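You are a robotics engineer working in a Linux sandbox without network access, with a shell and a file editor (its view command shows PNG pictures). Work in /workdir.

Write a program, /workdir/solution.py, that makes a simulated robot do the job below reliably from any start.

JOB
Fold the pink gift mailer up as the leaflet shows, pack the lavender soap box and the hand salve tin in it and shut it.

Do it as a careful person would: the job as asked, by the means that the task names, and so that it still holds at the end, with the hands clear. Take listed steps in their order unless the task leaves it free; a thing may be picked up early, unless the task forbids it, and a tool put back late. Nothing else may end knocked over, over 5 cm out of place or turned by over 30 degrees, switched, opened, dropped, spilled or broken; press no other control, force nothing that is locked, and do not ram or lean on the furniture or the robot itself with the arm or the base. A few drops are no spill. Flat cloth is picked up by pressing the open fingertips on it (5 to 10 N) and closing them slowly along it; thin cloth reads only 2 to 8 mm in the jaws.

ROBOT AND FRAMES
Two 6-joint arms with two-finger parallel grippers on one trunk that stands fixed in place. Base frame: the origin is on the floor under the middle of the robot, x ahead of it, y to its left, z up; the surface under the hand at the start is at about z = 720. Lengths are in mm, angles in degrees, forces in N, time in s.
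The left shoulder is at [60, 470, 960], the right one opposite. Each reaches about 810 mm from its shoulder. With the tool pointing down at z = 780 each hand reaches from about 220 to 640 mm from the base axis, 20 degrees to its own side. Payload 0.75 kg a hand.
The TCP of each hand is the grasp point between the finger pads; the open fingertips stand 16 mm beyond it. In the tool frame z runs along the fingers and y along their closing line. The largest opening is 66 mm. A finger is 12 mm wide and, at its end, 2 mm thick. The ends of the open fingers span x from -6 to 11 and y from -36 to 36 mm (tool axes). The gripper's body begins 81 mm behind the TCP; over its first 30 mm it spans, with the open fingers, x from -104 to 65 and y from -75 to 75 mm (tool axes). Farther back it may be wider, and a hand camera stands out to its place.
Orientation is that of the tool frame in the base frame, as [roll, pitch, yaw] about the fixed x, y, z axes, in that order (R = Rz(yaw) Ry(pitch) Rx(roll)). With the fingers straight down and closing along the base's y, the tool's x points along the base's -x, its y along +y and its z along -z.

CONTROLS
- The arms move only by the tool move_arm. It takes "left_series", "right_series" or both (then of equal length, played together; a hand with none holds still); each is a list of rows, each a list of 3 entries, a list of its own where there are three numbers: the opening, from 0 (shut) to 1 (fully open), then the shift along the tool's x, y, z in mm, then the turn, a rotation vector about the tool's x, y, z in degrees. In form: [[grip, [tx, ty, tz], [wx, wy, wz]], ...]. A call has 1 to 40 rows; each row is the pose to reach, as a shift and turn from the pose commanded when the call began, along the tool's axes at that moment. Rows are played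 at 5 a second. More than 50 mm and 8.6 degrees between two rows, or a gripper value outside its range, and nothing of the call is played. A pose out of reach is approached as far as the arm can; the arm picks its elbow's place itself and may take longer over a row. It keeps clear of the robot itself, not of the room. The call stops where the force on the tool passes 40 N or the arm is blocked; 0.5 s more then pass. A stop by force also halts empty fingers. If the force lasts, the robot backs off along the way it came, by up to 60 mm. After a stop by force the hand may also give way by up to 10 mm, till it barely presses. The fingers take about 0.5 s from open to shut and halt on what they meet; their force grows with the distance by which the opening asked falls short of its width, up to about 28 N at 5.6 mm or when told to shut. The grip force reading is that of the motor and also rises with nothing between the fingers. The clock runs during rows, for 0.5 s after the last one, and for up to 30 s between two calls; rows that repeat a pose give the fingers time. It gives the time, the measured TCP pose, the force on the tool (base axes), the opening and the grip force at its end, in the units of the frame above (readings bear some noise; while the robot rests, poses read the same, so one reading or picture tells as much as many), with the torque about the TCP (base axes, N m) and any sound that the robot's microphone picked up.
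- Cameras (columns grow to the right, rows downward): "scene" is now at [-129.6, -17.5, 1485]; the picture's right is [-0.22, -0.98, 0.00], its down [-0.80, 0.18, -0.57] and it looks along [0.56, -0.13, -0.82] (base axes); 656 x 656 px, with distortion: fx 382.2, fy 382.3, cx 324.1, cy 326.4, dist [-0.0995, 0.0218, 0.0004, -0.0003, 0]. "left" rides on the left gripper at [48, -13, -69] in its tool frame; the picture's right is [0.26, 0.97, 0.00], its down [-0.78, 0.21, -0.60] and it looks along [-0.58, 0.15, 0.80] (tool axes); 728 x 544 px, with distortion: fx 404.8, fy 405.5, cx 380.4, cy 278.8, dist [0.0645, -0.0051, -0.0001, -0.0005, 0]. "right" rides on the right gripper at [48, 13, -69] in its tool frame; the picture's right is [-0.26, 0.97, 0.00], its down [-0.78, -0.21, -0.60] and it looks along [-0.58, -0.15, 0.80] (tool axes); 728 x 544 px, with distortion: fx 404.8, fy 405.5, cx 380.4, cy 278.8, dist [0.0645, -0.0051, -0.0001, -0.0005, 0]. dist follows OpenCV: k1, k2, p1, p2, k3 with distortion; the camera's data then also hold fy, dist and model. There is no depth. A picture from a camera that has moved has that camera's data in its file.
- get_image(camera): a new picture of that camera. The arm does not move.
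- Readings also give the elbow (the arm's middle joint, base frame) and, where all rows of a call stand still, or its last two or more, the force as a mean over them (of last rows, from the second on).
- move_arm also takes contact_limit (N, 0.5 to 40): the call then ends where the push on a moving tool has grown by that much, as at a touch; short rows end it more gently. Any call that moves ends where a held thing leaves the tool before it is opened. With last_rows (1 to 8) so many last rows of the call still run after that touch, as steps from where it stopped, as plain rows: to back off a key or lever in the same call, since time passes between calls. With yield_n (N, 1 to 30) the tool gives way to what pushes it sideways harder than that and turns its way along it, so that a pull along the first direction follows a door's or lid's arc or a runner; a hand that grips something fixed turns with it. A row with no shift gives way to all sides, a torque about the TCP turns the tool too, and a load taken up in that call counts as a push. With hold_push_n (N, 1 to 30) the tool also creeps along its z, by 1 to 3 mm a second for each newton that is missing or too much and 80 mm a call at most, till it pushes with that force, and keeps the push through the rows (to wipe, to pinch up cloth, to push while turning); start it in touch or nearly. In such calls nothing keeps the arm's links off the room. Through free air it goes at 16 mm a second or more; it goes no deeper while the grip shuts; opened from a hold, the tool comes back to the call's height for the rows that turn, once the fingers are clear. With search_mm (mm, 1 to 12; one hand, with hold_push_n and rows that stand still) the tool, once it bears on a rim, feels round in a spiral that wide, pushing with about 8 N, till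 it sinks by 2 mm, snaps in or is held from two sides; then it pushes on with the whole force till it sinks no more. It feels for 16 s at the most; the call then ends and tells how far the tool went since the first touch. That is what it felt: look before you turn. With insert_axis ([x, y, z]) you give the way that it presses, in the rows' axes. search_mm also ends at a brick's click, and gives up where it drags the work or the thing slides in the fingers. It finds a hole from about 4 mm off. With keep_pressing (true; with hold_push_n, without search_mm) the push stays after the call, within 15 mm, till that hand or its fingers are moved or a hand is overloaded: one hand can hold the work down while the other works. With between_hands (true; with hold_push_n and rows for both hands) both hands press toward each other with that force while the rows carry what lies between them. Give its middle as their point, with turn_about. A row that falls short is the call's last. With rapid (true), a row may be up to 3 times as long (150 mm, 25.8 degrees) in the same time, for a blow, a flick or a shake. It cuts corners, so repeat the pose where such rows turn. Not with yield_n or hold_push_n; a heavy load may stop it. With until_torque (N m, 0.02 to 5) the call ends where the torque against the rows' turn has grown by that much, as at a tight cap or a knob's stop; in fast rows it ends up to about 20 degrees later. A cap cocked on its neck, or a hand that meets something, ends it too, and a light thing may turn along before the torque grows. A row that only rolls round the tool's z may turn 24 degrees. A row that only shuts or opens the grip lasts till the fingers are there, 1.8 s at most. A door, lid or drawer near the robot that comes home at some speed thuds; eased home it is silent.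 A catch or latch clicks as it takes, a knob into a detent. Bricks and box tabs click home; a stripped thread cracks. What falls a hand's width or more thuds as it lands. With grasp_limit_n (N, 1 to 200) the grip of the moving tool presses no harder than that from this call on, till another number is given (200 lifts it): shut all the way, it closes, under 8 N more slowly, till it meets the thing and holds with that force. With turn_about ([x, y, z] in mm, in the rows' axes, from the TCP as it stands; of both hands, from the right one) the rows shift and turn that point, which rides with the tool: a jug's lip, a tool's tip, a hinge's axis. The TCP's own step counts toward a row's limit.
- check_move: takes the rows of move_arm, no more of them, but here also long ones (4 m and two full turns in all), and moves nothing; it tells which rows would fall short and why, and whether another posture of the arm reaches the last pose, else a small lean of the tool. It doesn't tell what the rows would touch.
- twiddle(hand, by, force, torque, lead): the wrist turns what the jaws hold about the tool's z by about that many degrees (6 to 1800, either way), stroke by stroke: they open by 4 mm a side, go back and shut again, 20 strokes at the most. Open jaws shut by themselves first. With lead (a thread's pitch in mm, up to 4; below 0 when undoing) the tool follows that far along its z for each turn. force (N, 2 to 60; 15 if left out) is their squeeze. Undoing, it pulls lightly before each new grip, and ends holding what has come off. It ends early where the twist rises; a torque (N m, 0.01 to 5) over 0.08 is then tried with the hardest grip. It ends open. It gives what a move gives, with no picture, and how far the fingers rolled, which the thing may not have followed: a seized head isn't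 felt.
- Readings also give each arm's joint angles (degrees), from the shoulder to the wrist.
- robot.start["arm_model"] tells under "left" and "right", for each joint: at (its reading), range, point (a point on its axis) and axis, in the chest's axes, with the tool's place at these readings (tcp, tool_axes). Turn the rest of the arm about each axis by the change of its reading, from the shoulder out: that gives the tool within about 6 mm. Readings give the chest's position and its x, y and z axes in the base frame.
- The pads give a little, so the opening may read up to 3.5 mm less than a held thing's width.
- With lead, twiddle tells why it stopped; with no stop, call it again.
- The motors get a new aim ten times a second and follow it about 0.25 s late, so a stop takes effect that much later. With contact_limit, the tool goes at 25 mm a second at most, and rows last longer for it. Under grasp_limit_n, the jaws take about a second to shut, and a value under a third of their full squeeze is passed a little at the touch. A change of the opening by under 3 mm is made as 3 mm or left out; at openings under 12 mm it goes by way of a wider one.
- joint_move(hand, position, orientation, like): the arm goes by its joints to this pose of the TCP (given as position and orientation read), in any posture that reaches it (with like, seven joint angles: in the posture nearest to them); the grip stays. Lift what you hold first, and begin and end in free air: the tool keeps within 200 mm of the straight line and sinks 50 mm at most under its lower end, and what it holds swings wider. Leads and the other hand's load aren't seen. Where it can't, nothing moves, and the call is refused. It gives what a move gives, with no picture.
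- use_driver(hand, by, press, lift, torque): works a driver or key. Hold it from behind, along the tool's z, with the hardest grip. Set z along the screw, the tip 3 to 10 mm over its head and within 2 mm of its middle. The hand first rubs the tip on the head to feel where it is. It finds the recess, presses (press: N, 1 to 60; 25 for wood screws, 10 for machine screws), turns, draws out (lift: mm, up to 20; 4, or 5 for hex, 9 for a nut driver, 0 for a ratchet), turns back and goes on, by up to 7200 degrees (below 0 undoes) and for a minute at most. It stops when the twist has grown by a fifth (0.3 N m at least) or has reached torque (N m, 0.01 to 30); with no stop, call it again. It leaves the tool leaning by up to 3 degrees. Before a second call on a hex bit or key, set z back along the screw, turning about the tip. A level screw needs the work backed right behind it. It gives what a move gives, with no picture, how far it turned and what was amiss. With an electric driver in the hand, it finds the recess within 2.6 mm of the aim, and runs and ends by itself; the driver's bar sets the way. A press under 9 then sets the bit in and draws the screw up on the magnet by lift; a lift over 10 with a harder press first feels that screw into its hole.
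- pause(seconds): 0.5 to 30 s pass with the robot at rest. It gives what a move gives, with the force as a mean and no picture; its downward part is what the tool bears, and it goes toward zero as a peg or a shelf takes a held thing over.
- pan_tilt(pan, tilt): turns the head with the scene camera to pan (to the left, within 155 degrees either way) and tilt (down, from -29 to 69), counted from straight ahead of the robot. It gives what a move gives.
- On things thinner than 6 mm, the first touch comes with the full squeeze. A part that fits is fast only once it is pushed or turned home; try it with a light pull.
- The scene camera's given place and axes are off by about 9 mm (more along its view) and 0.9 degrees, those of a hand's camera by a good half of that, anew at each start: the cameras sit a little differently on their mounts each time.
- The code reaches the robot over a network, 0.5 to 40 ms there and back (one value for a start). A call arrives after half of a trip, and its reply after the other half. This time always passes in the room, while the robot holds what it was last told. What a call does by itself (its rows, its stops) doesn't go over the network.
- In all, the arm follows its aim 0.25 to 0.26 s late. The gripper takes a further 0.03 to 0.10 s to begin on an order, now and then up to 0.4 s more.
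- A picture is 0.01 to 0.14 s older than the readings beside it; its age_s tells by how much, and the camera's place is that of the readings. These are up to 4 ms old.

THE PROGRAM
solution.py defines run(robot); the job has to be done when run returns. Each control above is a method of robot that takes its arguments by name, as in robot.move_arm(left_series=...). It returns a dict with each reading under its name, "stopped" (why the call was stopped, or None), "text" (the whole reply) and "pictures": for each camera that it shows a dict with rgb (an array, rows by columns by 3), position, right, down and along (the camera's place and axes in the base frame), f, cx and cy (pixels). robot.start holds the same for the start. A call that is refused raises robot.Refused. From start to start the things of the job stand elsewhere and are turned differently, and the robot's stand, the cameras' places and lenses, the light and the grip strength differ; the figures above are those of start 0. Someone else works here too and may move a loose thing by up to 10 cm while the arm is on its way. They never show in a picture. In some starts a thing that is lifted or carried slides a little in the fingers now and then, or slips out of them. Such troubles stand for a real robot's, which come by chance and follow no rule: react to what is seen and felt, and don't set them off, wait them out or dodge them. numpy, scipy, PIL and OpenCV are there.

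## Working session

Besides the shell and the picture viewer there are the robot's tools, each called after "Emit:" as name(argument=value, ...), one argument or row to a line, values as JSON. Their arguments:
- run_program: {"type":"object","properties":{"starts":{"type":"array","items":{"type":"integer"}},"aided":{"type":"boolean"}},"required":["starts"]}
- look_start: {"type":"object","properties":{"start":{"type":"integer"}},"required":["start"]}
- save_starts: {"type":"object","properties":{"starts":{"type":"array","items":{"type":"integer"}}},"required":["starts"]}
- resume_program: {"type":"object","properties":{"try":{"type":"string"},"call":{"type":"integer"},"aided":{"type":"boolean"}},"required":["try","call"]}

Start 0 reads:
time: 0.0
left_position: [287.1, -20.4, 968.6]
left_orientation: [178.7, -0.6, 179.5]
left_wrist_force: [-0.6, 1.4, -0.6]
left_wrist_torque: [-0.02, -0.02, -0.05]
left_gripper_width: 66.0
left_finger_force: 0.0
left_joint angles: [65.1, 42.5, 0.0, 42.3, 0.0, 96.6, 64.6]
left_elbow: [164.0, 245.9, 1141.0]
right_position: [310.7, -423.3, 1086.6]
right_orientation: [-179.8, -1.0, -180.0]
right_wrist_force: [-0.2, 0.0, -0.4]
right_wrist_torque: [-0.01, 0.0, -0.01]
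right_gripper_width: 66.0
right_finger_force: 0.0
right_joint angles: [10.5, -18.8, 0.0, 104.4, 0.0, 95.5, 10.5]
right_elbow: [20.0, -476.9, 1263.0]
chest position: [0.1, 0.1, 960.1]
chest axes: [[1.0, 0.0, 0.0], [0.0, 1.0, 0.0], [0.0, 0.0, 1.0]]
head pan, tilt: [-12.8, 55.1]
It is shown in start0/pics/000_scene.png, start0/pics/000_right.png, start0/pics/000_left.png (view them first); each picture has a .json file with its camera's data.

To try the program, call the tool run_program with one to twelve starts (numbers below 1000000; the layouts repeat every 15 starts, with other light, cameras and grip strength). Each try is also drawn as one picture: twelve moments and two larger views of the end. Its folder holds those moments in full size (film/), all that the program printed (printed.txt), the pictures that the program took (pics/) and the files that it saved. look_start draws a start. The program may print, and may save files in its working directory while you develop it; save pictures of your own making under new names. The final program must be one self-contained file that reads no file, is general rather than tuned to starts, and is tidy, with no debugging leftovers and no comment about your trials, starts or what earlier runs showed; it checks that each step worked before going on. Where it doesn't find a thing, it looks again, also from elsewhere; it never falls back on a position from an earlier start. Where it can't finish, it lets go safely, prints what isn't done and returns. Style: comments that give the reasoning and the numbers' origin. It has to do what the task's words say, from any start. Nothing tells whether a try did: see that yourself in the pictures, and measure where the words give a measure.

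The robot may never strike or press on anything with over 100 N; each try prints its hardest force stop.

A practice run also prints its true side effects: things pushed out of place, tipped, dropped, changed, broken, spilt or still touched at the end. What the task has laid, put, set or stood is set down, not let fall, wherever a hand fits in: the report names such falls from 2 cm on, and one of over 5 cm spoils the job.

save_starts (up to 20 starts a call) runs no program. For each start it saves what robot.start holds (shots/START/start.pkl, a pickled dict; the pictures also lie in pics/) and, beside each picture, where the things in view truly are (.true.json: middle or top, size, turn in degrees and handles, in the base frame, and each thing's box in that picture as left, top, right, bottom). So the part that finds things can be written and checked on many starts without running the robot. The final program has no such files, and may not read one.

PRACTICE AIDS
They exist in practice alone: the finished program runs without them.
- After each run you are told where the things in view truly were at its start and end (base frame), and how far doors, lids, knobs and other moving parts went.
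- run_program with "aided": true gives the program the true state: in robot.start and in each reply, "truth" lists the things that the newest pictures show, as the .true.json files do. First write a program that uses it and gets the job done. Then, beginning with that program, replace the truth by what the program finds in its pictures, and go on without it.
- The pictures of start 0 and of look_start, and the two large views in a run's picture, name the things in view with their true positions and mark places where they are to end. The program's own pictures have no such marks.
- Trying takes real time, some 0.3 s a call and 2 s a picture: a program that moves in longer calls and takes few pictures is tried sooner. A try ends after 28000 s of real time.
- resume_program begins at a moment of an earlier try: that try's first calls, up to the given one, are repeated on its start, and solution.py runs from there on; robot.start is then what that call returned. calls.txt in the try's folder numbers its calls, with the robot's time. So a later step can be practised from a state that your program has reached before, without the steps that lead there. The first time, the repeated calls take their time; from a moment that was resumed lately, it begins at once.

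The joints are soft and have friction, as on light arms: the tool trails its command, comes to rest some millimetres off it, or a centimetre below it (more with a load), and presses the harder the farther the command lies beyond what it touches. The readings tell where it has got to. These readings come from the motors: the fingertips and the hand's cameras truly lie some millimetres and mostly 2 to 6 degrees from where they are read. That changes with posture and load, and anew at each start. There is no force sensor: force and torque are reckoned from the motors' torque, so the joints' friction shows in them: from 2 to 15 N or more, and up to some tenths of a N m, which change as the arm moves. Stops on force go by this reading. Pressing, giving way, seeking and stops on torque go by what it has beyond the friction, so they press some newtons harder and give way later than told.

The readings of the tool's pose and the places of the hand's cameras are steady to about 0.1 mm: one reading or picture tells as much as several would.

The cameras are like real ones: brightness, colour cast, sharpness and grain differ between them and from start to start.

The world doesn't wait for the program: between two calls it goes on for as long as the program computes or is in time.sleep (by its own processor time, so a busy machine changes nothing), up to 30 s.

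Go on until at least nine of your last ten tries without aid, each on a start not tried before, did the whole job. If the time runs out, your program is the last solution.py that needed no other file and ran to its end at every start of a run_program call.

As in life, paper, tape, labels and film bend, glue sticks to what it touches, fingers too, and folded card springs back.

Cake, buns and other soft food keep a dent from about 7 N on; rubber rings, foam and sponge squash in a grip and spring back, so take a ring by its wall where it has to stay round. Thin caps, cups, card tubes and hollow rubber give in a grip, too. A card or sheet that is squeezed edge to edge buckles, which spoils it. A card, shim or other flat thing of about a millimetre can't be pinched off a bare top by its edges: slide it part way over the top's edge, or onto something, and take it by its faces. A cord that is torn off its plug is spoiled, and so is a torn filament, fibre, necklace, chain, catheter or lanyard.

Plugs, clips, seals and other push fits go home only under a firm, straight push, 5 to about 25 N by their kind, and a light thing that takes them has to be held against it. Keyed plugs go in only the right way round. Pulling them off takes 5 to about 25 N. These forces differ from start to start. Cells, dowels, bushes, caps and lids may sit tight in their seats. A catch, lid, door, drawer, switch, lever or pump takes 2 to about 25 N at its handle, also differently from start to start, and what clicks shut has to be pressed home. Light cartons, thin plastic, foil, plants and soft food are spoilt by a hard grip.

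```bash
cd /workdir; ls -laR . | head -50; cat start0/pics/*.json; nproc; free -g; python3 -V
```

```text
.:
total 16
drwxr-xr-x  4 agent agent 4096 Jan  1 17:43 .
drwxr-xr-x 22 root  root  4096 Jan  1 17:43 ..
drwxr-xr-x  2 agent agent 4096 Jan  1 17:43 pics
drwxr-xr-x  3 agent agent 4096 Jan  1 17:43 start0

./pics:
total 8
drwxr-xr-x 2 agent agent 4096 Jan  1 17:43 .
drwxr-xr-x 4 agent agent 4096 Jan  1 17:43 ..

./start0:
total 12
drwxr-xr-x 3 agent agent 4096 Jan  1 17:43 .
drwxr-xr-x 4 agent agent 4096 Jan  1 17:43 ..
drwxr-xr-x 2 agent agent 4096 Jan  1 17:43 pics

./start0/pics:
total 1608
drwxr-xr-x 2 agent agent   4096 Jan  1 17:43 .
drwxr-xr-x 3 agent agent   4096 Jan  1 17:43 ..
-rw-r--r-- 1 agent agent    276 Jan  1  1970 000_left.json
-rw-r--r-- 1 agent agent 536014 Jan  1  1970 000_left.png
-rw-r--r-- 1 agent agent    275 Jan  1  1970 000_right.json
-rw-r--r-- 1 agent agent 490198 Jan  1  1970 000_right.png
-rw-r--r-- 1 agent agent    273 Jan  1  1970 000_scene.json
-rw-r--r-- 1 agent agent 594490 Jan  1  1970 000_scene.png
{"position": [240.0, -34.7, 1037.4], "right": [-0.2478, 0.9685, 0.0238], "down": [0.7829, 0.1856, 0.5937], "along": [0.5706, 0.1657, -0.8043], "f": 404.8, "cx": 380.4, "cy": 278.8, "fy": 405.5, "dist": [0.0645, -0.0051, -0.0001, -0.0005, 0], "model": "radial", "age_s": 0.019}{"position": [265.7, -411.1, 1157.4], "right": [0.2561, 0.9666, -0.007], "down": [0.7858, -0.204, 0.584], "along": [0.5631, -0.155, -0.8117], "f": 404.8, "cx": 380.4, "cy": 278.8, "fy": 405.5, "dist": [0.0645, -0.0051, -0.0001, -0.0005, 0], "model": "radial", "age_s": 0.017}{"position": [-129.6, -17.5, 1485.0], "right": [-0.2208, -0.9753, 0.0], "down": [-0.8, 0.1811, -0.572], "along": [0.5579, -0.1263, -0.8202], "f": 382.2, "cx": 324.1, "cy": 326.4, "fy": 382.3, "dist":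 [-0.0995, 0.0218, 0.0004, -0.0003, 0], "model": "radial", "age_s": 0.016}2
               total        used        free      shared  buff/cache   available
Mem:               3           0           3           0           0           3
Swap:              0           0           0
Python 3.13.15
```

View /workdir/start0/pics/000_scene.png

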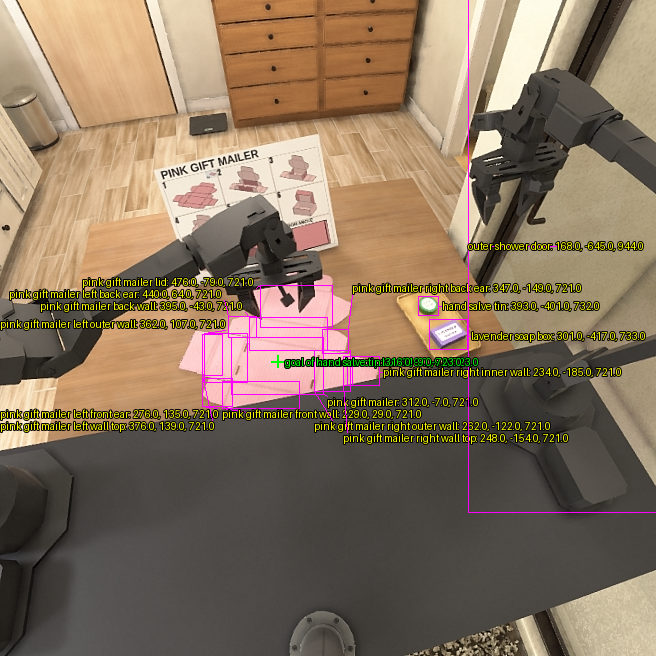

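View /workdir/start0/pics/000_right.png

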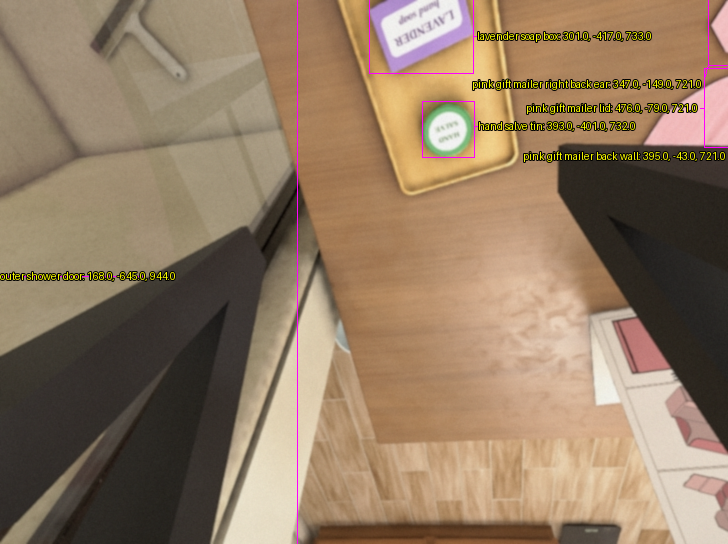

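View /workdir/start0/pics/000_left.png

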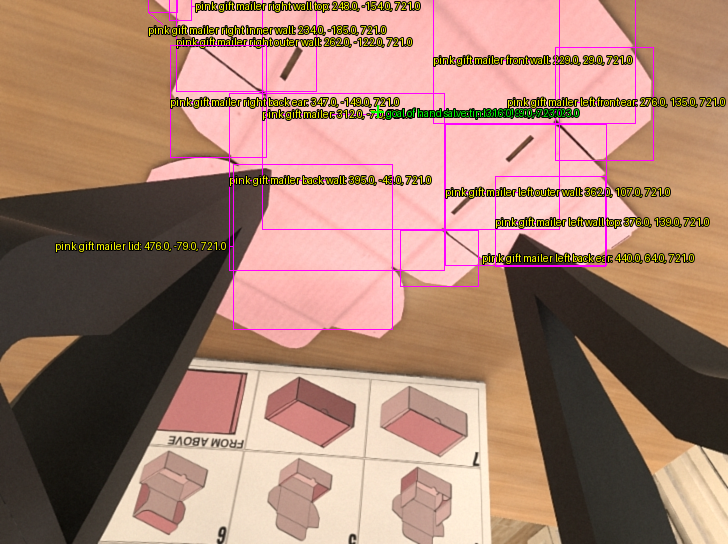

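Emit:
save_starts(
  starts=[0,1,2,3,4,5,6,7,8,9,10,11,12,13,14],
)

```text
shots/0: start.pkl, pics/000_scene.true.json, pics/000_right.true.json, pics/000_left.true.json
shots/1: start.pkl, pics/000_scene.true.json, pics/000_right.true.json, pics/000_left.true.json
shots/2: start.pkl, pics/000_scene.true.json, pics/000_right.true.json, pics/000_left.true.json
shots/3: start.pkl, pics/000_scene.true.json, pics/000_right.true.json, pics/000_left.true.json
shots/4: start.pkl, pics/000_scene.true.json, pics/000_right.true.json, pics/000_left.true.json
shots/5: start.pkl, pics/000_scene.true.json, pics/000_right.true.json, pics/000_left.true.json
shots/6: start.pkl, pics/000_scene.true.json, pics/000_right.true.json, pics/000_left.true.json
shots/7: start.pkl, pics/000_scene.true.json, pics/000_right.true.json, pics/000_left.true.json
shots/8: start.pkl, pics/000_scene.true.json, pics/000_right.true.json, pics/000_left.true.json
shots/9: start.pkl, pics/000_scene.true.json, pics/000_right.true.json, pics/000_left.true.json
shots/10: start.pkl, pics/000_scene.true.json, pics/000_right.true.json, pics/000_left.true.json
shots/11: start.pkl, pics/000_scene.true.json, pics/000_right.true.json, pics/000_left.true.json
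shots/12: start.pkl, pics/000_scene.true.json, pics/000_right.true.json, pics/000_left.true.json
shots/13: start.pkl, pics/000_scene.true.json, pics/000_right.true.json, pics/000_left.true.json
shots/14: start.pkl, pics/000_scene.true.json, pics/000_right.true.json, pics/000_left.true.json
```

Emit:
look_start(
  start=1,
)

```text
time: 0.0
left_position: [287.7, -14.1, 968.8]
left_orientation: [178.8, -0.6, 179.7]
left_wrist_force: [0.1, -0.3, 1.2]
left_wrist_torque: [0.0, -0.03, 0.01]
left_gripper_width: 66.0
left_finger_force: 0.2
left_joint angles: [64.8, 40.6, 0.0, 45.6, 0.1, 95.2, 64.4]
left_elbow: [161.9, 252.1, 1149.0]
right_position: [279.7, -354.7, 1102.8]
right_orientation: [-179.6, -0.9, -179.9]
right_wrist_force: [0.7, 0.0, 0.2]
right_wrist_torque: [0.01, 0.0, -0.01]
right_gripper_width: 66.0
right_finger_force: 0.1
right_joint angles: [27.6, -19.8, 0.0, 102.1, 0.1, 98.8, 27.5]
right_elbow: [20.0, -490.9, 1261.9]
chest position: [0.0, -0.2, 960.0]
chest axes: [[1.0, 0.0, 0.0], [0.0, 1.0, 0.0], [0.0, 0.0, 1.0]]
head pan, tilt: [-22.8, 67.3]
pictures: runs/002_start1/pics/000_scene.png, runs/002_start1/pics/000_right.png, runs/002_start1/pics/000_left.png
```

```bash
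cd /workdir; ls -R shots/0; python3 -c "
import json
d=json.load(open('shots/0/pics/000_scene.true.json'))
print(type(d))
for k in (d if isinstance(d,list) else d.items()): print(k)
import pickle
s=pickle.load(open('shots/0/start.pkl','rb'))
for k,v in s.items():
    if k!='pictures': print(k,':',v)
print({k:(v.shape if hasattr(v,'shape') else v) for k,v in s['pictures']['scene'].items()})
"; pip list 2>/dev/null
```

```text
shots/0:
pics
start.pkl

shots/0/pics:
000_left.json
000_left.png
000_left.true.json
000_right.json
000_right.png
000_right.true.json
000_scene.json
000_scene.png
000_scene.true.json
<class 'dict'>
('time_s', 0.0)
('things', [{'name': 'pink gift mailer', 'centre': [312.0, -7.0, 721.0], 'size': [186.0, 118.0, 3.0], 'yaw': -114.0, 'tilt': 0, 'foot_top_z': [720.0, 723.0], 'box': [231, 337, 323, 394]}, {'name': 'lavender soap box', 'centre': [301.0, -417.0, 733.0], 'size': [75.0, 50.0, 19.0], 'yaw': -76.0, 'tilt': 0, 'foot_top_z': [724.0, 743.0], 'box': [429, 319, 467, 349]}, {'name': 'pink gift mailer inside', 'top': [316.0, -9.0, 723.0], 'size': [142.0, 91.0], 'yaw': -114.0}, {'name': 'hand salve tin', 'centre': [393.0, -401.0, 732.0], 'size': [49.0, 49.0, 17.0], 'yaw': -80.0, 'tilt': 0, 'foot_top_z': [724.0, 741.0], 'box': [418, 296, 438, 315]}, {'name': 'pink gift mailer front wall', 'centre': [229.0, 29.0, 721.0], 'moves': 'turns', 'axis': [0.4, 0.92, 0.0], 'pivot': [258.0, 16.0, 721.0], 'now': 0.0, 'shut_open': [90.0, 0.0], 'box': [222, 381, 299, 408]}, {'name': 'pink gift mailer right outer wall', 'centre': [262.0, -122.0, 721.0], 'moves': 'turns', 'axis': [-0.92, 0.4, 0.0], 'pivot': [275.0, -93.0, 721.0], 'now': -0.0, 'shut_open': [90.0, 0.0], 'box': [314, 350, 350, 391]}, {'name': 'pink gift mailer back wall', 'centre': [395.0, -43.0, 721.0], 'moves':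 'turns', 'axis': [-0.4, -0.92, 0.0], 'pivot': [366.0, -31.0, 721.0], 'now': -0.0, 'shut_open': [90.0, 0.0], 'box': [249, 317, 327, 350]}, {'name': 'pink gift mailer right wall top', 'centre': [248.0, -154.0, 721.0], 'moves': 'turns', 'axis': [-0.92, 0.4, 0.0], 'pivot': [249.0, -151.0, 721.0], 'now': 0.0, 'shut_open': [90.0, 0.0], 'box': [343, 356, 352, 385]}, {'name': 'pink gift mailer right back ear', 'centre': [347.0, -149.0, 721.0], 'handles': [[335.0, -167.0, 721.0]], 'moves': 'turns', 'axis': [-0.92, 0.4, 0.0], 'pivot': [360.0, -126.0, 721.0], 'now': 0.0, 'shut_open': [90.0, 0.0], 'box': [322, 329, 348, 353]}, {'name': 'pink gift mailer left outer wall', 'centre': [362.0, 107.0, 721.0], 'moves': 'turns', 'axis': [0.92, -0.4, 0.0], 'pivot': [349.0, 78.0, 721.0], 'now': -0.0, 'shut_open': [90.0, 0.0], 'box': [204, 333, 247, 382]}, {'name': 'pink gift mailer right inner wall', 'centre': [234.0, -185.0, 721.0], 'handles': [[225.0, -207.0, 721.0]], 'moves': 'turns', 'axis': [-0.92, 0.4, 0.0], 'pivot': [247.0, -157.0, 721.0], 'now': 0.0, 'shut_open': [90.0, 0.0], 'box': [347, 356, 379, 385]}, {'name': 'outer shower door', 'centre': [168.0, -645.0, 944.0], 'handles': [[415.0, -602.0, 1050.0]], 'moves': 'slides', 'axis': [-1.0, 0.0, 0.0], 'now': 0.0, 'shut_open': [0.0, 580.0], 'box': [468, -18, 668, 512]}, {'name': 'pink gift mailer left front ear', 'centre': [276.0, 135.0, 721.0], 'handles': [[288.0, 152.0, 721.0]], 'moves': 'turns', 'axis': [0.92, -0.4, 0.0], 'pivot': [264.0, 112.0, 721.0], 'now': -0.0, 'shut_open': [90.0, 0.0], 'box': [202, 378, 232, 406]}, {'name': 'pink gift mailer left back ear', 'centre': [440.0, 64.0, 721.0], 'handles': [[445.0, 84.0, 721.0]], 'moves': 'turns', 'axis': [0.92, -0.4, 0.0], 'pivot': [431.0, 39.0, 721.0], 'now': 0.0, 'shut_open': [90.0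, 0.0], 'box': [228, 316, 256, 337]}, {'name': 'pink gift mailer left wall top', 'centre': [376.0, 139.0, 721.0], 'moves': 'turns', 'axis': [0.92, -0.4, 0.0], 'pivot': [374.0, 136.0, 721.0], 'now': 0.0, 'shut_open': [90.0, 0.0], 'box': [202, 334, 222, 375]}, {'name': 'pink gift mailer lid', 'centre': [476.0, -79.0, 721.0], 'moves': 'turns', 'axis': [-0.4, -0.92, 0.0], 'pivot': [424.0, -56.0, 721.0], 'now': -0.0, 'shut_open': [90.0, 0.0], 'box': [260, 285, 332, 327]}])
stopped : None
text : time: 0.0
left_position: [287.1, -20.4, 968.6]
left_orientation: [178.7, -0.6, 179.5]
left_wrist_force: [-0.6, 1.4, -0.6]
left_wrist_torque: [-0.02, -0.02, -0.05]
left_gripper_width: 66.0
left_finger_force: 0.0
left_joint angles: [65.1, 42.5, 0.0, 42.3, 0.0, 96.6, 64.6]
left_elbow: [164.0, 245.9, 1141.0]
right_position: [310.7, -423.3, 1086.6]
right_orientation: [-179.8, -1.0, -180.0]
right_wrist_force: [-0.2, 0.0, -0.4]
right_wrist_torque: [-0.01, 0.0, -0.01]
right_gripper_width: 66.0
right_finger_force: 0.0
right_joint angles: [10.5, -18.8, 0.0, 104.4, 0.0, 95.5, 10.5]
right_elbow: [20.0, -476.9, 1263.0]
chest position: [0.1, 0.1, 960.1]
chest axes: [[1.0, 0.0, 0.0], [0.0, 1.0, 0.0], [0.0, 0.0, 1.0]]
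head pan, tilt: [-12.8, 55.1]
time : 0.0
left_position : [287.1, -20.4, 968.6]
left_orientation : [178.7, -0.6, 179.5]
left_wrist_force : [-0.6, 1.4, -0.6]
left_wrist_torque : [-0.02, -0.02, -0.05]
left_gripper_width : 66.0
left_finger_force : 0.0
left_joint angles : [65.1, 42.5, 0.0, 42.3, 0.0, 96.6, 64.6]
left_elbow : [164.0, 245.9, 1141.0]
right_position : [310.7, -423.3, 1086.6]
right_orientation : [-179.8, -1.0, -180.0]
right_wrist_force : [-0.2, 0.0, -0.4]
right_wrist_torque : [-0.01, 0.0, -0.01]
right_gripper_width : 66.0
right_finger_force : 0.0
right_joint angles : [10.5, -18.8, 0.0, 104.4, 0.0, 95.5, 10.5]
right_elbow : [20.0, -476.9, 1263.0]
chest position : [0.1, 0.1, 960.1]
chest axes : [[1.0, 0.0, 0.0], [0.0, 1.0, 0.0], [0.0, 0.0, 1.0]]
head pan, tilt : [-12.8, 55.1]
arm_model : {'left': {'at': [65.14, 42.48, 0.0, 42.31, 0.04, 96.62, 64.62], 'range': [[-175.0, 175.0], [-104.0, 70.0], [0.0, 0.0], [2.0, 178.0], [-175.0, 175.0], [-105.0, 126.0], [-175.0, 175.0]], 'point': [[60.0, 470.0, -48.1], [60.0, 470.0, 0.0], [60.0, 470.0, 0.0], [163.6, 246.3, 181.0], [247.3, 65.6, 199.2], [289.2, -24.8, 208.3], [288.1, -22.5, 103.6]], 'axis': [[0.0, 0.0, -1.0], [0.9074, 0.4203, 0.0], [0.0, 0.0, 0.0], [0.9074, 0.4203, 0.0], [-0.4186, 0.9036, -0.0909], [0.9074, 0.4203, -0.0006], [0.0109, -0.022, 0.9997]], 'slides': [False, False, False, False, False, False, False], 'tcp': [287.1, -20.4, 8.6], 'tool_axes': [[-0.9999, 0.0082, 0.0103], [0.0085, 0.9997, 0.0219], [-0.0101, 0.022, -0.9997]]}, 'right': {'at': [10.54, -18.83, 0.0, 104.38, 0.04, 95.54, 10.5], 'range': [[-175.0, 175.0], [-104.0, 70.0], [0.0, 0.0], [2.0, 178.0], [-175.0, 175.0], [-105.0, 126.0], [-175.0, 175.0]], 'point': [[60.0, -470.0, -48.0], [60.0, -470.0, 0.0], [60.0, -470.0, 0.0], [20.2, -477.4, 303.2], [216.2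, -440.9, 318.7], [314.3, -422.7, 326.4], [312.3, -423.0, 221.7]], 'axis': [[0.0, 0.0, 1.0], [-0.1829, 0.9831, 0.0], [0.0, 0.0, 0.0], [-0.1829, 0.9831, 0.0], [0.9802, 0.1823, 0.0776], [-0.1829, 0.9831, 0.0007], [-0.0189, -0.0028, -0.9998]], 'slides': [False, False, False, False, False, False, False], 'tcp': [310.6, -423.3, 126.7], 'tool_axes': [[-0.9998, 0.0002, 0.0181], [0.0001, 1.0, -0.0028], [-0.0181, -0.0028, -0.9998]]}}
{'position': (3,), 'right': (3,), 'down': (3,), 'along': (3,), 'f': 382.2, 'cx': 324.1, 'cy': 326.4, 'fy': 382.3, 'dist': (5,), 'model': 'radial', 'age_s': 0.016, 'rgb': (656, 656, 3)}
```

```bash
cd /workdir; python3 -c "
from PIL import Image
W=Image.new('RGB',(5*400,3*400))
for i in range(15):
    im=Image.open(f'shots/{i}/pics/000_scene.png').resize((400,400))
    W.paste(im,((i%5)*400,(i//5)*400))
W.save('pics/all.png')
"
```

```text
(no output)
```

View /workdir/pics/all.png

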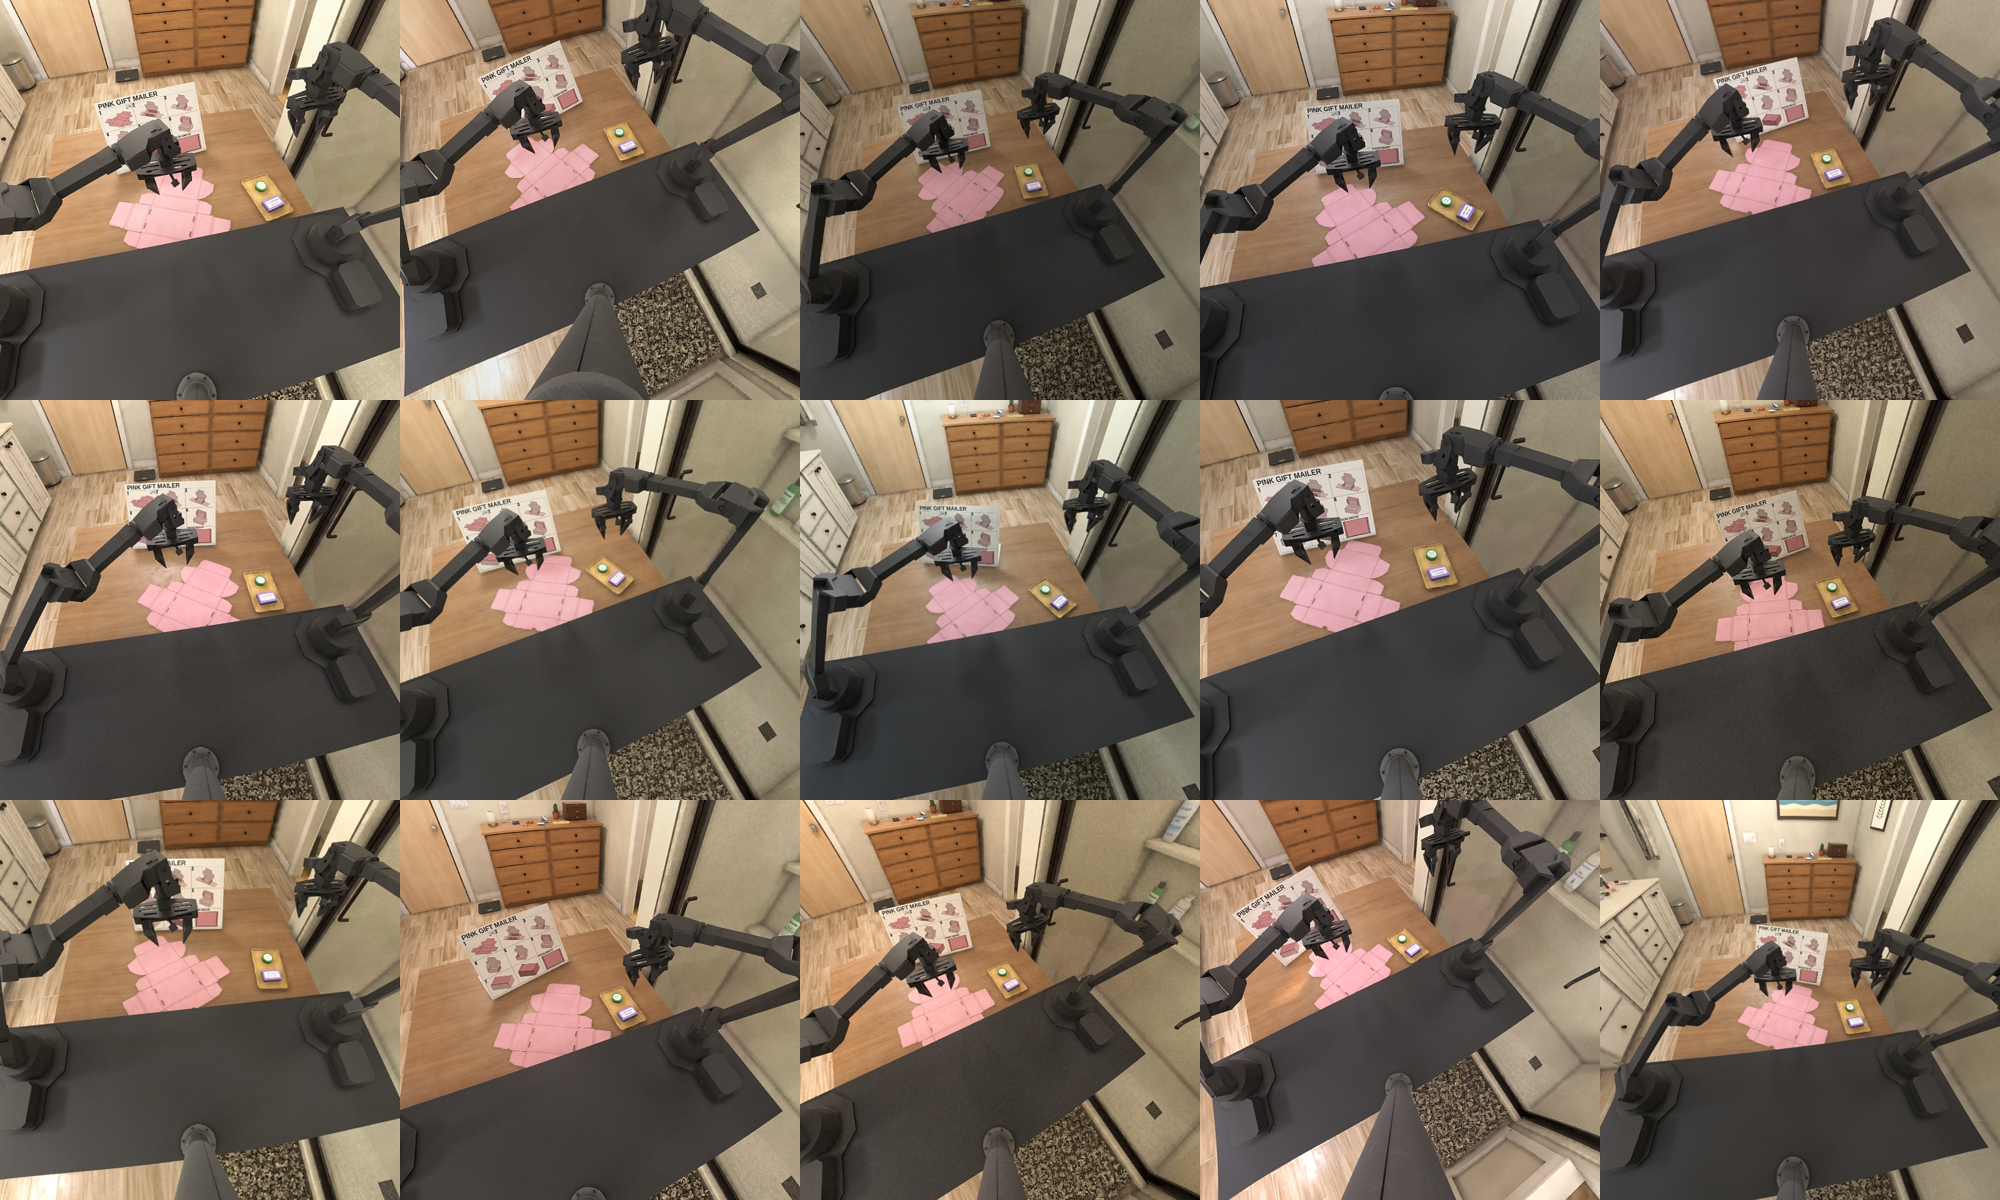

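```bash
cd /workdir; python3 -c "
import json,pickle
for i in range(15):
    T={}
    for c in ['scene','left','right']:
        for t in json.load(open(f'shots/{i}/pics/000_{c}.true.json'))['things']: T[t['name']]=t
    s=pickle.load(open(f'shots/{i}/start.pkl','rb'))
    m=T['pink gift mailer']
    print(i,m['centre'],m['size'],m['yaw'],m['foot_top_z'],'|',[ (T[k]['centre'],T[k]['size'],T[k]['yaw']) for k in ['lavender soap box','hand salve tin']], s['chest position'])
    if i==0: pass
names=set()
for i in range(15):
    for c in ['scene','left','right']:
        for t in json.load(open(f'shots/{i}/pics/000_{c}.true.json'))['things']: names.add(t['name'])
print(sorted(names))
import numpy as np
for i in [0,11,4,14]:
    T={}
    for c in ['scene','left','right']:
        for t in json.load(open(f'shots/{i}/pics/000_{c}.true.json'))['things']: T[t['name']]=t
    m=T['pink gift mailer']; a=np.radians(m['yaw']); R=np.array([[np.cos(a),np.sin(a),0],[-np.sin(a),np.cos(a),0],[0,0,1]])
    print(i)
    for k,t in sorted(T.items()):
        if 'mailer ' in k and 'pivot' in t:
            f=lambda p:np.round(R@(np.array(p)-m['centre']),1)
            print(k, 'c',f(t['centre']),'piv',f(t['pivot']),'ax',np.round(R@t['axis'],2),[f(h) for h in t.get('handles',[])],t['shut_open'],t['now'])
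        elif 'mailer' not in k: print(t)
"; python3 -c "import mujoco" ; python3 -c "import matplotlib"; python3 -c "import cv2,scipy,numpy;print(cv2.__version__,scipy.__version__,numpy.__version__)"; which gcc g++ cc
```

```text
0 [312.0, -7.0, 721.0] [186.0, 118.0, 3.0] -114.0 [720.0, 723.0] | [([301.0, -417.0, 733.0], [75.0, 50.0, 19.0], -76.0), ([393.0, -401.0, 732.0], [49.0, 49.0, 17.0], -80.0)] [0.1, 0.1, 960.1]
1 [300.0, -2.0, 721.0] [186.0, 118.0, 3.0] -65.0 [720.0, 723.0] | [([330.0, -369.0, 733.0], [75.0, 50.0, 19.0], -87.0), ([423.0, -371.0, 732.0], [49.0, 49.0, 17.0], -91.0)] [0.0, -0.2, 960.0]
2 [350.0, -28.0, 721.0] [186.0, 118.0, 3.0] -55.0 [720.0, 723.0] | [([315.0, -350.0, 733.0], [75.0, 50.0, 19.0], -93.0), ([407.0, -362.0, 732.0], [49.0, 49.0, 17.0], -97.0)] [0.0, 0.0, 959.9]
3 [303.0, -16.0, 721.0] [186.0, 118.0, 3.0] -66.0 [720.0, 723.0] | [([325.0, -408.0, 733.0], [75.0, 50.0, 19.0], -46.0), ([396.0, -349.0, 732.0], [49.0, 49.0, 17.0], -50.0)] [0.1, -0.2, 960.1]
4 [343.0, -14.0, 721.0] [186.0, 118.0, 3.0] -122.0 [720.0, 723.0] | [([310.0, -356.0, 733.0], [75.0, 50.0, 19.0], -87.0), ([403.0, -357.0, 732.0], [49.0, 49.0, 17.0], -91.0)] [0.1, -0.0, 960.1]
5 [302.0, -43.0, 721.0] [186.0, 118.0, 3.0] -125.0 [720.0, 723.0] | [([311.0, -372.0, 733.0], [75.0, 50.0, 19.0], -88.0), ([404.0, -375.0, 732.0], [49.0, 49.0, 17.0], -92.0)] [0.2, 0.0, 959.9]
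6 [354.0, 16.0, 721.0] [186.0, 118.0, 3.0] -121.0 [720.0, 723.0] | [([346.0, -347.0, 733.0], [75.0, 50.0, 19.0], -63.0), ([431.0, -310.0, 732.0], [49.0, 49.0, 17.0], -67.0)] [-0.1, -0.0, 959.8]
7 [309.0, 9.0, 721.0] [186.0, 118.0, 3.0] -59.0 [720.0, 723.0] | [([311.0, -385.0, 733.0], [75.0, 50.0, 19.0], -60.0), ([394.0, -344.0, 732.0], [49.0, 49.0, 17.0], -64.0)] [-0.0, 0.1, 959.9]
8 [353.0, 21.0, 721.0] [186.0, 118.0, 3.0] -128.0 [720.0, 723.0] | [([321.0, -373.0, 733.0], [75.0, 50.0, 19.0], -96.0), ([412.0, -389.0, 732.0], [49.0, 49.0, 17.0], -100.0)] [-0.1, -0.0, 960.0]
9 [304.0, -26.0, 721.0] [186.0, 118.0, 3.0] -100.0 [720.0, 723.0] | [([317.0, -348.0, 733.0], [75.0, 50.0, 19.0], -84.0), ([410.0, -345.0, 732.0], [49.0, 49.0, 17.0], -88.0)] [-0.0, 0.1, 959.9]
10 [335.0, 12.0, 721.0] [186.0, 118.0, 3.0] -65.0 [720.0, 723.0] | [([337.0, -379.0, 733.0], [75.0, 50.0, 19.0], -92.0), ([430.0, -389.0, 732.0], [49.0, 49.0, 17.0], -96.0)] [0.1, -0.2, 959.9]
11 [308.0, -51.0, 721.0] [186.0, 118.0, 3.0] -116.0 [720.0, 723.0] | [([306.0, -375.0, 733.0], [75.0, 50.0, 19.0], -84.0), ([399.0, -371.0, 732.0], [49.0, 49.0, 17.0], -88.0)] [-0.0, 0.0, 960.0]
12 [321.0, -16.0, 721.0] [186.0, 118.0, 3.0] -89.0 [720.0, 723.0] | [([329.0, -363.0, 733.0], [75.0, 50.0, 19.0], -86.0), ([422.0, -363.0, 732.0], [49.0, 49.0, 17.0], -90.0)] [0.1, 0.1, 959.9]
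13 [311.0, -41.0, 721.0] [186.0, 118.0, 3.0] -69.0 [720.0, 723.0] | [([307.0, -368.0, 733.0], [75.0, 50.0, 19.0], -77.0), ([399.0, -354.0, 732.0], [49.0, 49.0, 17.0], -81.0)] [0.1, 0.0, 959.9]
14 [345.0, -11.0, 721.0] [186.0, 118.0, 3.0] -117.0 [720.0, 723.0] | [([314.0, -383.0, 733.0], [75.0, 50.0, 19.0], -86.0), ([407.0, -383.0, 732.0], [49.0, 49.0, 17.0], -90.0)] [-0.1, 0.0, 960.0]
['bamboo gift tray', 'hand salve tin', 'lavender soap box', 'outer shower door', 'pink gift mailer', 'pink gift mailer back wall', 'pink gift mailer front wall', 'pink gift mailer inside', 'pink gift mailer left back ear', 'pink gift mailer left front ear', 'pink gift mailer left inner wall', 'pink gift mailer left lid wing', 'pink gift mailer left outer wall', 'pink gift mailer left wall top', 'pink gift mailer lid', 'pink gift mailer right back ear', 'pink gift mailer right front ear', 'pink gift mailer right inner wall', 'pink gift mailer right lid wing', 'pink gift mailer right outer wall', 'pink gift mailer right wall top', 'pink gift mailer tuck flap']
0
{'name': 'hand salve tin', 'centre': [393.0, -401.0, 732.0], 'size': [49.0, 49.0, 17.0], 'yaw': -80.0, 'tilt': 0, 'foot_top_z': [724.0, 741.0], 'box': [422, 101, 474, 157]}
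{'name': 'lavender soap box', 'centre': [301.0, -417.0, 733.0], 'size': [75.0, 50.0, 19.0], 'yaw': -76.0, 'tilt': 0, 'foot_top_z': [724.0, 743.0], 'box': [369, -2, 473, 73]}
{'name': 'outer shower door', 'centre': [168.0, -645.0, 944.0], 'handles': [[415.0, -602.0, 1050.0]], 'moves': 'slides', 'axis': [-1.0, 0.0, 0.0], 'now': 0.0, 'shut_open': [0.0, 580.0], 'box': [-12, -14, 297, 571]}
pink gift mailer back wall c [-0.9 90.5  0. ] piv [-0.  59.1  0. ] ax [1.   0.01 0.  ] [] [90.0, 0.0] -0.0
pink gift mailer front wall c [  0.9 -90.5   0. ] piv [  1.  -58.7   0. ] ax [-1.   -0.01  0.  ] [] [90.0, 0.0] 0.0
pink gift mailer left back ear c [-116.9   88.1    0. ] piv [-90.4  90.    0. ] ax [-0.01  1.    0.  ] [array([-137.2,   84.5,    0. ])] [90.0, 0.0] 0.0
pink gift mailer left front ear c [-115.1  -90.6    0. ] piv [-89.2 -92.3   0. ] ax [-0.01  1.    0.  ] [array([-135.5,  -86.6,    0. ])] [90.0, 0.0] -0.0
pink gift mailer left outer wall c [-124.5   -0.7    0. ] piv [-92.7  -0.8   0. ] ax [-0.01  1.    0.  ] [] [90.0, 0.0] -0.0
pink gift mailer left wall top c [-159.4   -0.9    0. ] piv [-155.9   -1.5    0. ] ax [-0.01  1.    0.  ] [] [90.0, 0.0] 0.0
pink gift mailer lid c [ -0.9 179.1   0. ] piv [ -0.8 122.2   0. ] ax [1.   0.01 0.  ] [] [90.0, 0.0] -0.0
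pink gift mailer right back ear c [115.5  89.7   0. ] piv [89.2 92.3  0. ] ax [ 0.01 -1.    0.  ] [array([136.8,  86.1,   0. ])] [90.0, 0.0] 0.0
pink gift mailer right inner wall c [194.3   1.1   0. ] piv [163.5   1.6   0. ] ax [ 0.01 -1.    0.  ] [array([218.1,   1.9,   0. ])] [90.0, 0.0] 0.0
pink gift mailer right outer wall c [125.4   1.1   0. ] piv [93.6  1.2  0. ] ax [ 0.01 -1.    0.  ] [] [90.0, 0.0] -0.0
pink gift mailer right wall top c [160.3   1.3   0. ] piv [157.2   1.    0. ] ax [ 0.01 -1.    0.  ] [] [90.0, 0.0] 0.0
11
{'name': 'bamboo gift tray', 'centre': [351.0, -373.0, 725.0], 'size': [125.0, 210.0, 11.0], 'yaw': -88.0, 'tilt': 0, 'foot_top_z': [720.0, 731.0], 'box': [273, 17, 480, 286]}
{'name': 'hand salve tin', 'centre': [399.0, -371.0, 732.0], 'size': [49.0, 49.0, 17.0], 'yaw': -88.0, 'tilt': 0, 'foot_top_z': [724.0, 741.0], 'box': [377, 202, 431, 256]}
{'name': 'lavender soap box', 'centre': [306.0, -375.0, 733.0], 'size': [75.0, 50.0, 19.0], 'yaw': -84.0, 'tilt': 0, 'foot_top_z': [724.0, 743.0], 'box': [316, 78, 430, 180]}
{'name': 'outer shower door', 'centre': [168.0, -645.0, 944.0], 'handles': [[415.0, -602.0, 1050.0]], 'moves': 'slides', 'axis': [-1.0, 0.0, 0.0], 'now': 0.0, 'shut_open': [0.0, 580.0], 'box': [-11, -11, 226, 571]}
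pink gift mailer back wall c [-0.9 90.8  0. ] piv [-0.8 58.6  0. ] ax [ 1. -0.  0.] [] [90.0, 0.0] -0.0
pink gift mailer front wall c [ -0.4 -90.3   0. ] piv [ -0.1 -59.    0. ] ax [-1.  0.  0.] [] [90.0, 0.0] 0.0
pink gift mailer lid c [ -0.9 179.8   0. ] piv [ -0.6 122.1   0. ] ax [ 1. -0.  0.] [] [90.0, 0.0] -0.0
pink gift mailer right back ear c [115.4  89.7   0. ] piv [89.  91.3  0. ] ax [-0. -1.  0.] [array([136.4,  85.4,   0. ])] [90.0, 0.0] 0.0
pink gift mailer right inner wall c [ 1.937e+02 -1.000e-01  0.000e+00] piv [162.3   0.2   0. ] ax [-0. -1.  0.] [array([2.169e+02, 1.000e-01, 0.000e+00])] [90.0, 0.0] 0.0
pink gift mailer right lid wing c [104.6 180.1   0. ] piv [ 81.4 177.6   0. ] ax [-0. -1.  0.] [array([127.6, 192.4,   0. ])] [90.0, 0.0] 0.0
pink gift mailer right outer wall c [124.3   0.6   0. ] piv [93.5 -0.   0. ] ax [-0. -1.  0.] [] [90.0, 0.0] -0.0
pink gift mailer right wall top c [160.1   0.2   0. ] piv [155.6   0.3   0. ] ax [-0. -1.  0.] [] [90.0, 0.0] 0.0
pink gift mailer tuck flap c [ -1.  264.3   0. ] piv [ -0.8 236.6   0. ] ax [ 1. -0.  0.] [array([ -0.8, 284.4,   0. ])] [90.0, 0.0] -0.0
4
{'name': 'hand salve tin', 'centre': [403.0, -357.0, 732.0], 'size': [49.0, 49.0, 17.0], 'yaw': -91.0, 'tilt': 0, 'foot_top_z': [724.0, 741.0], 'box': [403, 89, 454, 146]}
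{'name': 'lavender soap box', 'centre': [310.0, -356.0, 733.0], 'size': [75.0, 50.0, 19.0], 'yaw': -87.0, 'tilt': 0, 'foot_top_z': [724.0, 743.0], 'box': [365, -2, 464, 54]}
pink gift mailer back wall c [ 1.3 90.4  0. ] piv [ 0.6 59.4  0. ] ax [1. 0. 0.] [] [90.0, 0.0] -0.0
pink gift mailer front wall c [  0.1 -90.7   0. ] piv [  0.2 -58.8   0. ] ax [-1. -0.  0.] [] [90.0, 0.0] 0.0
pink gift mailer left back ear c [-115.8   89.2    0. ] piv [-89.1  91.7   0. ] ax [-0.  1.  0.] [array([-136.2,   85.9,    0. ])] [90.0, 0.0] 0.0
pink gift mailer left front ear c [-115.5  -88.7    0. ] piv [-89.3 -91.2   0. ] ax [-0.  1.  0.] [array([-136.5,  -85.3,    0. ])] [90.0, 0.0] -0.0
pink gift mailer left inner wall c [-193.7    0.4    0. ] piv [-162.6   -0.2    0. ] ax [-0.  1.  0.] [array([-217.,    0.,    0.])] [90.0, 0.0] 0.0
pink gift mailer left lid wing c [-104.3  180.1    0. ] piv [-81.6 177.8   0. ] ax [-0.  1.  0.] [array([-127. ,  191.9,    0. ])] [90.0, 0.0] 0.0
pink gift mailer left outer wall c [-124.9   -0.2    0. ] piv [-93.   -0.3   0. ] ax [-0.  1.  0.] [] [90.0, 0.0] -0.0
pink gift mailer left wall top c [-159.5    0.5    0. ] piv [-155.9    0.4    0. ] ax [-0.  1.  0.] [] [90.0, 0.0] 0.0
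pink gift mailer lid c [  0.9 179.8   0. ] piv [  0.5 121.8   0. ] ax [1. 0. 0.] [] [90.0, 0.0] -0.0
pink gift mailer right back ear c [116.9  88.4   0. ] piv [90.6 90.8  0. ] ax [ 0. -1.  0.] [array([137.9,  85. ,   0. ])] [90.0, 0.0] 0.0
pink gift mailer right outer wall c [125.4  -0.6   0. ] piv [93.5 -0.5  0. ] ax [ 0. -1.  0.] [] [90.0, 0.0] -0.0
pink gift mailer right wall top c [160.4  -0.    0. ] piv [157.3  -0.8   0. ] ax [ 0. -1.  0.] [] [90.0, 0.0] 0.0
14
{'name': 'bamboo gift tray', 'centre': [359.0, -383.0, 725.0], 'size': [125.0, 210.0, 11.0], 'yaw': -90.0, 'tilt': 0, 'foot_top_z': [720.0, 731.0], 'box': [213, -4, 436, 265]}
{'name': 'hand salve tin', 'centre': [407.0, -383.0, 732.0], 'size': [49.0, 49.0, 17.0], 'yaw': -90.0, 'tilt': 0, 'foot_top_z': [724.0, 741.0], 'box': [331, 173, 384, 229]}
{'name': 'lavender soap box', 'centre': [314.0, -383.0, 733.0], 'size': [75.0, 50.0, 19.0], 'yaw': -86.0, 'tilt': 0, 'foot_top_z': [724.0, 743.0], 'box': [258, 40, 374, 148]}
pink gift mailer back wall c [-0.2 90.8  0. ] piv [-0.  59.5  0. ] ax [ 1.   -0.01  0.  ] [] [90.0, 0.0] -0.0
pink gift mailer front wall c [ -1.1 -90.3   0. ] piv [ -1.3 -59.    0. ] ax [-1.    0.01  0.  ] [] [90.0, 0.0] 0.0
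pink gift mailer left back ear c [-116.5   89.9    0. ] piv [-89.2  91.5   0. ] ax [0.01 1.   0.  ] [array([-137.1,   86.2,    0. ])] [90.0, 0.0] 0.0
pink gift mailer left front ear c [-117.4  -89.     0. ] piv [-90.5 -91.    0. ] ax [0.01 1.   0.  ] [array([-137.6,  -84.7,    0. ])] [90.0, 0.0] -0.0
pink gift mailer left outer wall c [-1.257e+02 -1.000e-01  0.000e+00] piv [-93.5   0.6   0. ] ax [0.01 1.   0.  ] [] [90.0, 0.0] -0.0
pink gift mailer left wall top c [-1.606e+02  1.000e-01  0.000e+00] piv [-156.5    1.     0. ] ax [0.01 1.   0.  ] [] [90.0, 0.0] 0.0
pink gift mailer lid c [  0.4 179.8   0. ] piv [  0.9 121.7   0. ] ax [ 1.   -0.01  0.  ] [] [90.0, 0.0] -0.0
pink gift mailer right back ear c [116.5  88.5   0. ] piv [89.7 90.6  0. ] ax [-0.01 -1.    0.  ] [array([136.7,  84.2,   0. ])] [90.0, 0.0] 0.0
pink gift mailer right front ear c [115.2 -89.5   0. ] piv [ 89.2 -91.5   0. ] ax [-0.01 -1.    0.  ] [array([135.7, -85.7,   0. ])] [90.0, 0.0] -0.0
pink gift mailer right outer wall c [124.8  -0.4   0. ] piv [92.6 -1.1  0. ] ax [-0.01 -1.    0.  ] [] [90.0, 0.0] -0.0
pink gift mailer right wall top c [159.7  -0.6   0. ] piv [155.6  -1.5   0. ] ax [-0.01 -1.    0.  ] [] [90.0, 0.0] 0.0
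4.12.0 1.16.1 2.3.5Traceback (most recent call last):
  File "<string>", line 1, in <module>
    import matplotlib
ModuleNotFoundError: No module named 'matplotlib'
which: no gcc in (/usr/local/sbin:/usr/local/bin:/usr/sbin:/usr/bin:/sbin:/bin)
which: no g++ in (/usr/local/sbin:/usr/local/bin:/usr/sbin:/usr/bin:/sbin:/bin)
which: no cc in (/usr/local/sbin:/usr/local/bin:/usr/sbin:/usr/bin:/sbin:/bin)
```

```bash
cd /workdir; python3 -c "
from PIL import Image
im=Image.open('shots/11/pics/000_scene.png').crop((80,150,420,430)).resize((1360,1120),Image.LANCZOS)
im.save('pics/a.png')
W=Image.new('RGB',(4*480,4*360))
for i in range(15):
    im=Image.open(f'shots/{i}/pics/000_left.png').resize((480,360))
    W.paste(im,((i%4)*480,(i//4)*360))
W.save('pics/all.png')
"
```

```text
(no output)
```

View /workdir/pics/a.png

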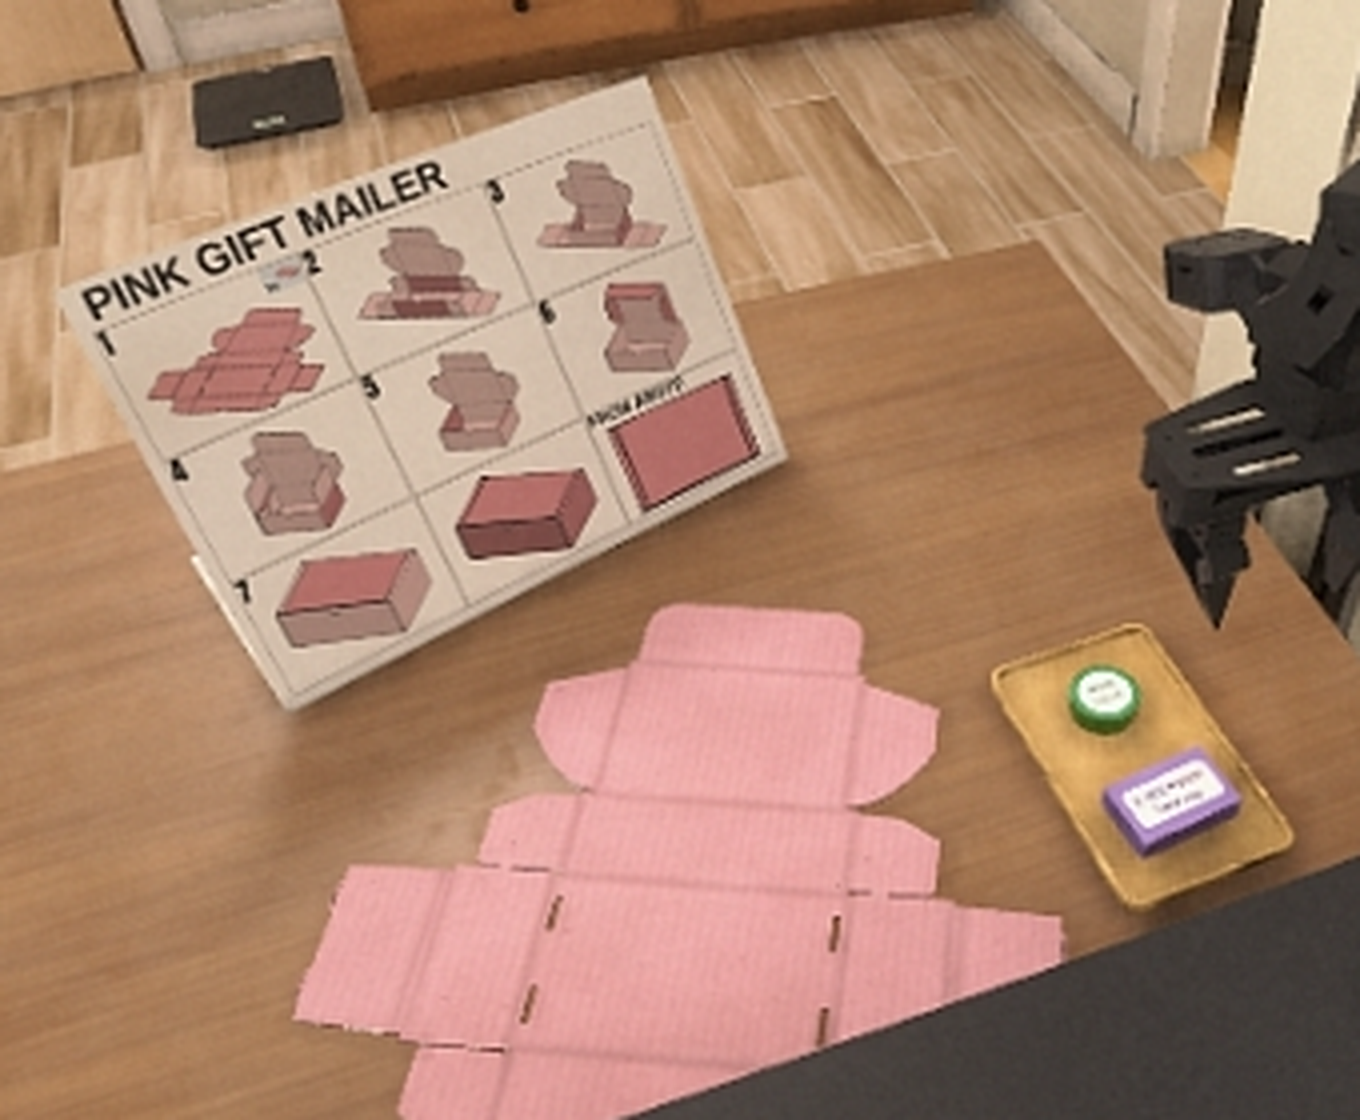

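```bash
cd /workdir; python3 -c "import mujoco; print(mujoco.__version__)"; python3 -c "
import pkgutil; print(sorted(m.name for m in pkgutil.iter_modules() if 'site-packages' in str(getattr(m.module_finder,'path',''))))"; df -h /workdir | tail -1
```

```text
3.10.0
['OpenGL', 'PIL', 'absl', 'etils', 'fsspec', 'glfw', 'importlib_resources', 'mujoco', 'numpy', 'scipy', 'typing_extensions', 'zipp']
/dev/vda        252G  1.4G   80G   2% /
```

```bash
cd /workdir; python3 -c "
from PIL import Image
W=Image.new('RGB',(2*728,2*544))
for k,i in enumerate([1,7,12,9]):
    im=Image.open(f'shots/{i}/pics/000_left.png')
    W.paste(im,((k%2)*728,(k//2)*544))
W.save('pics/all.png')
"
```

```text
(no output)
```

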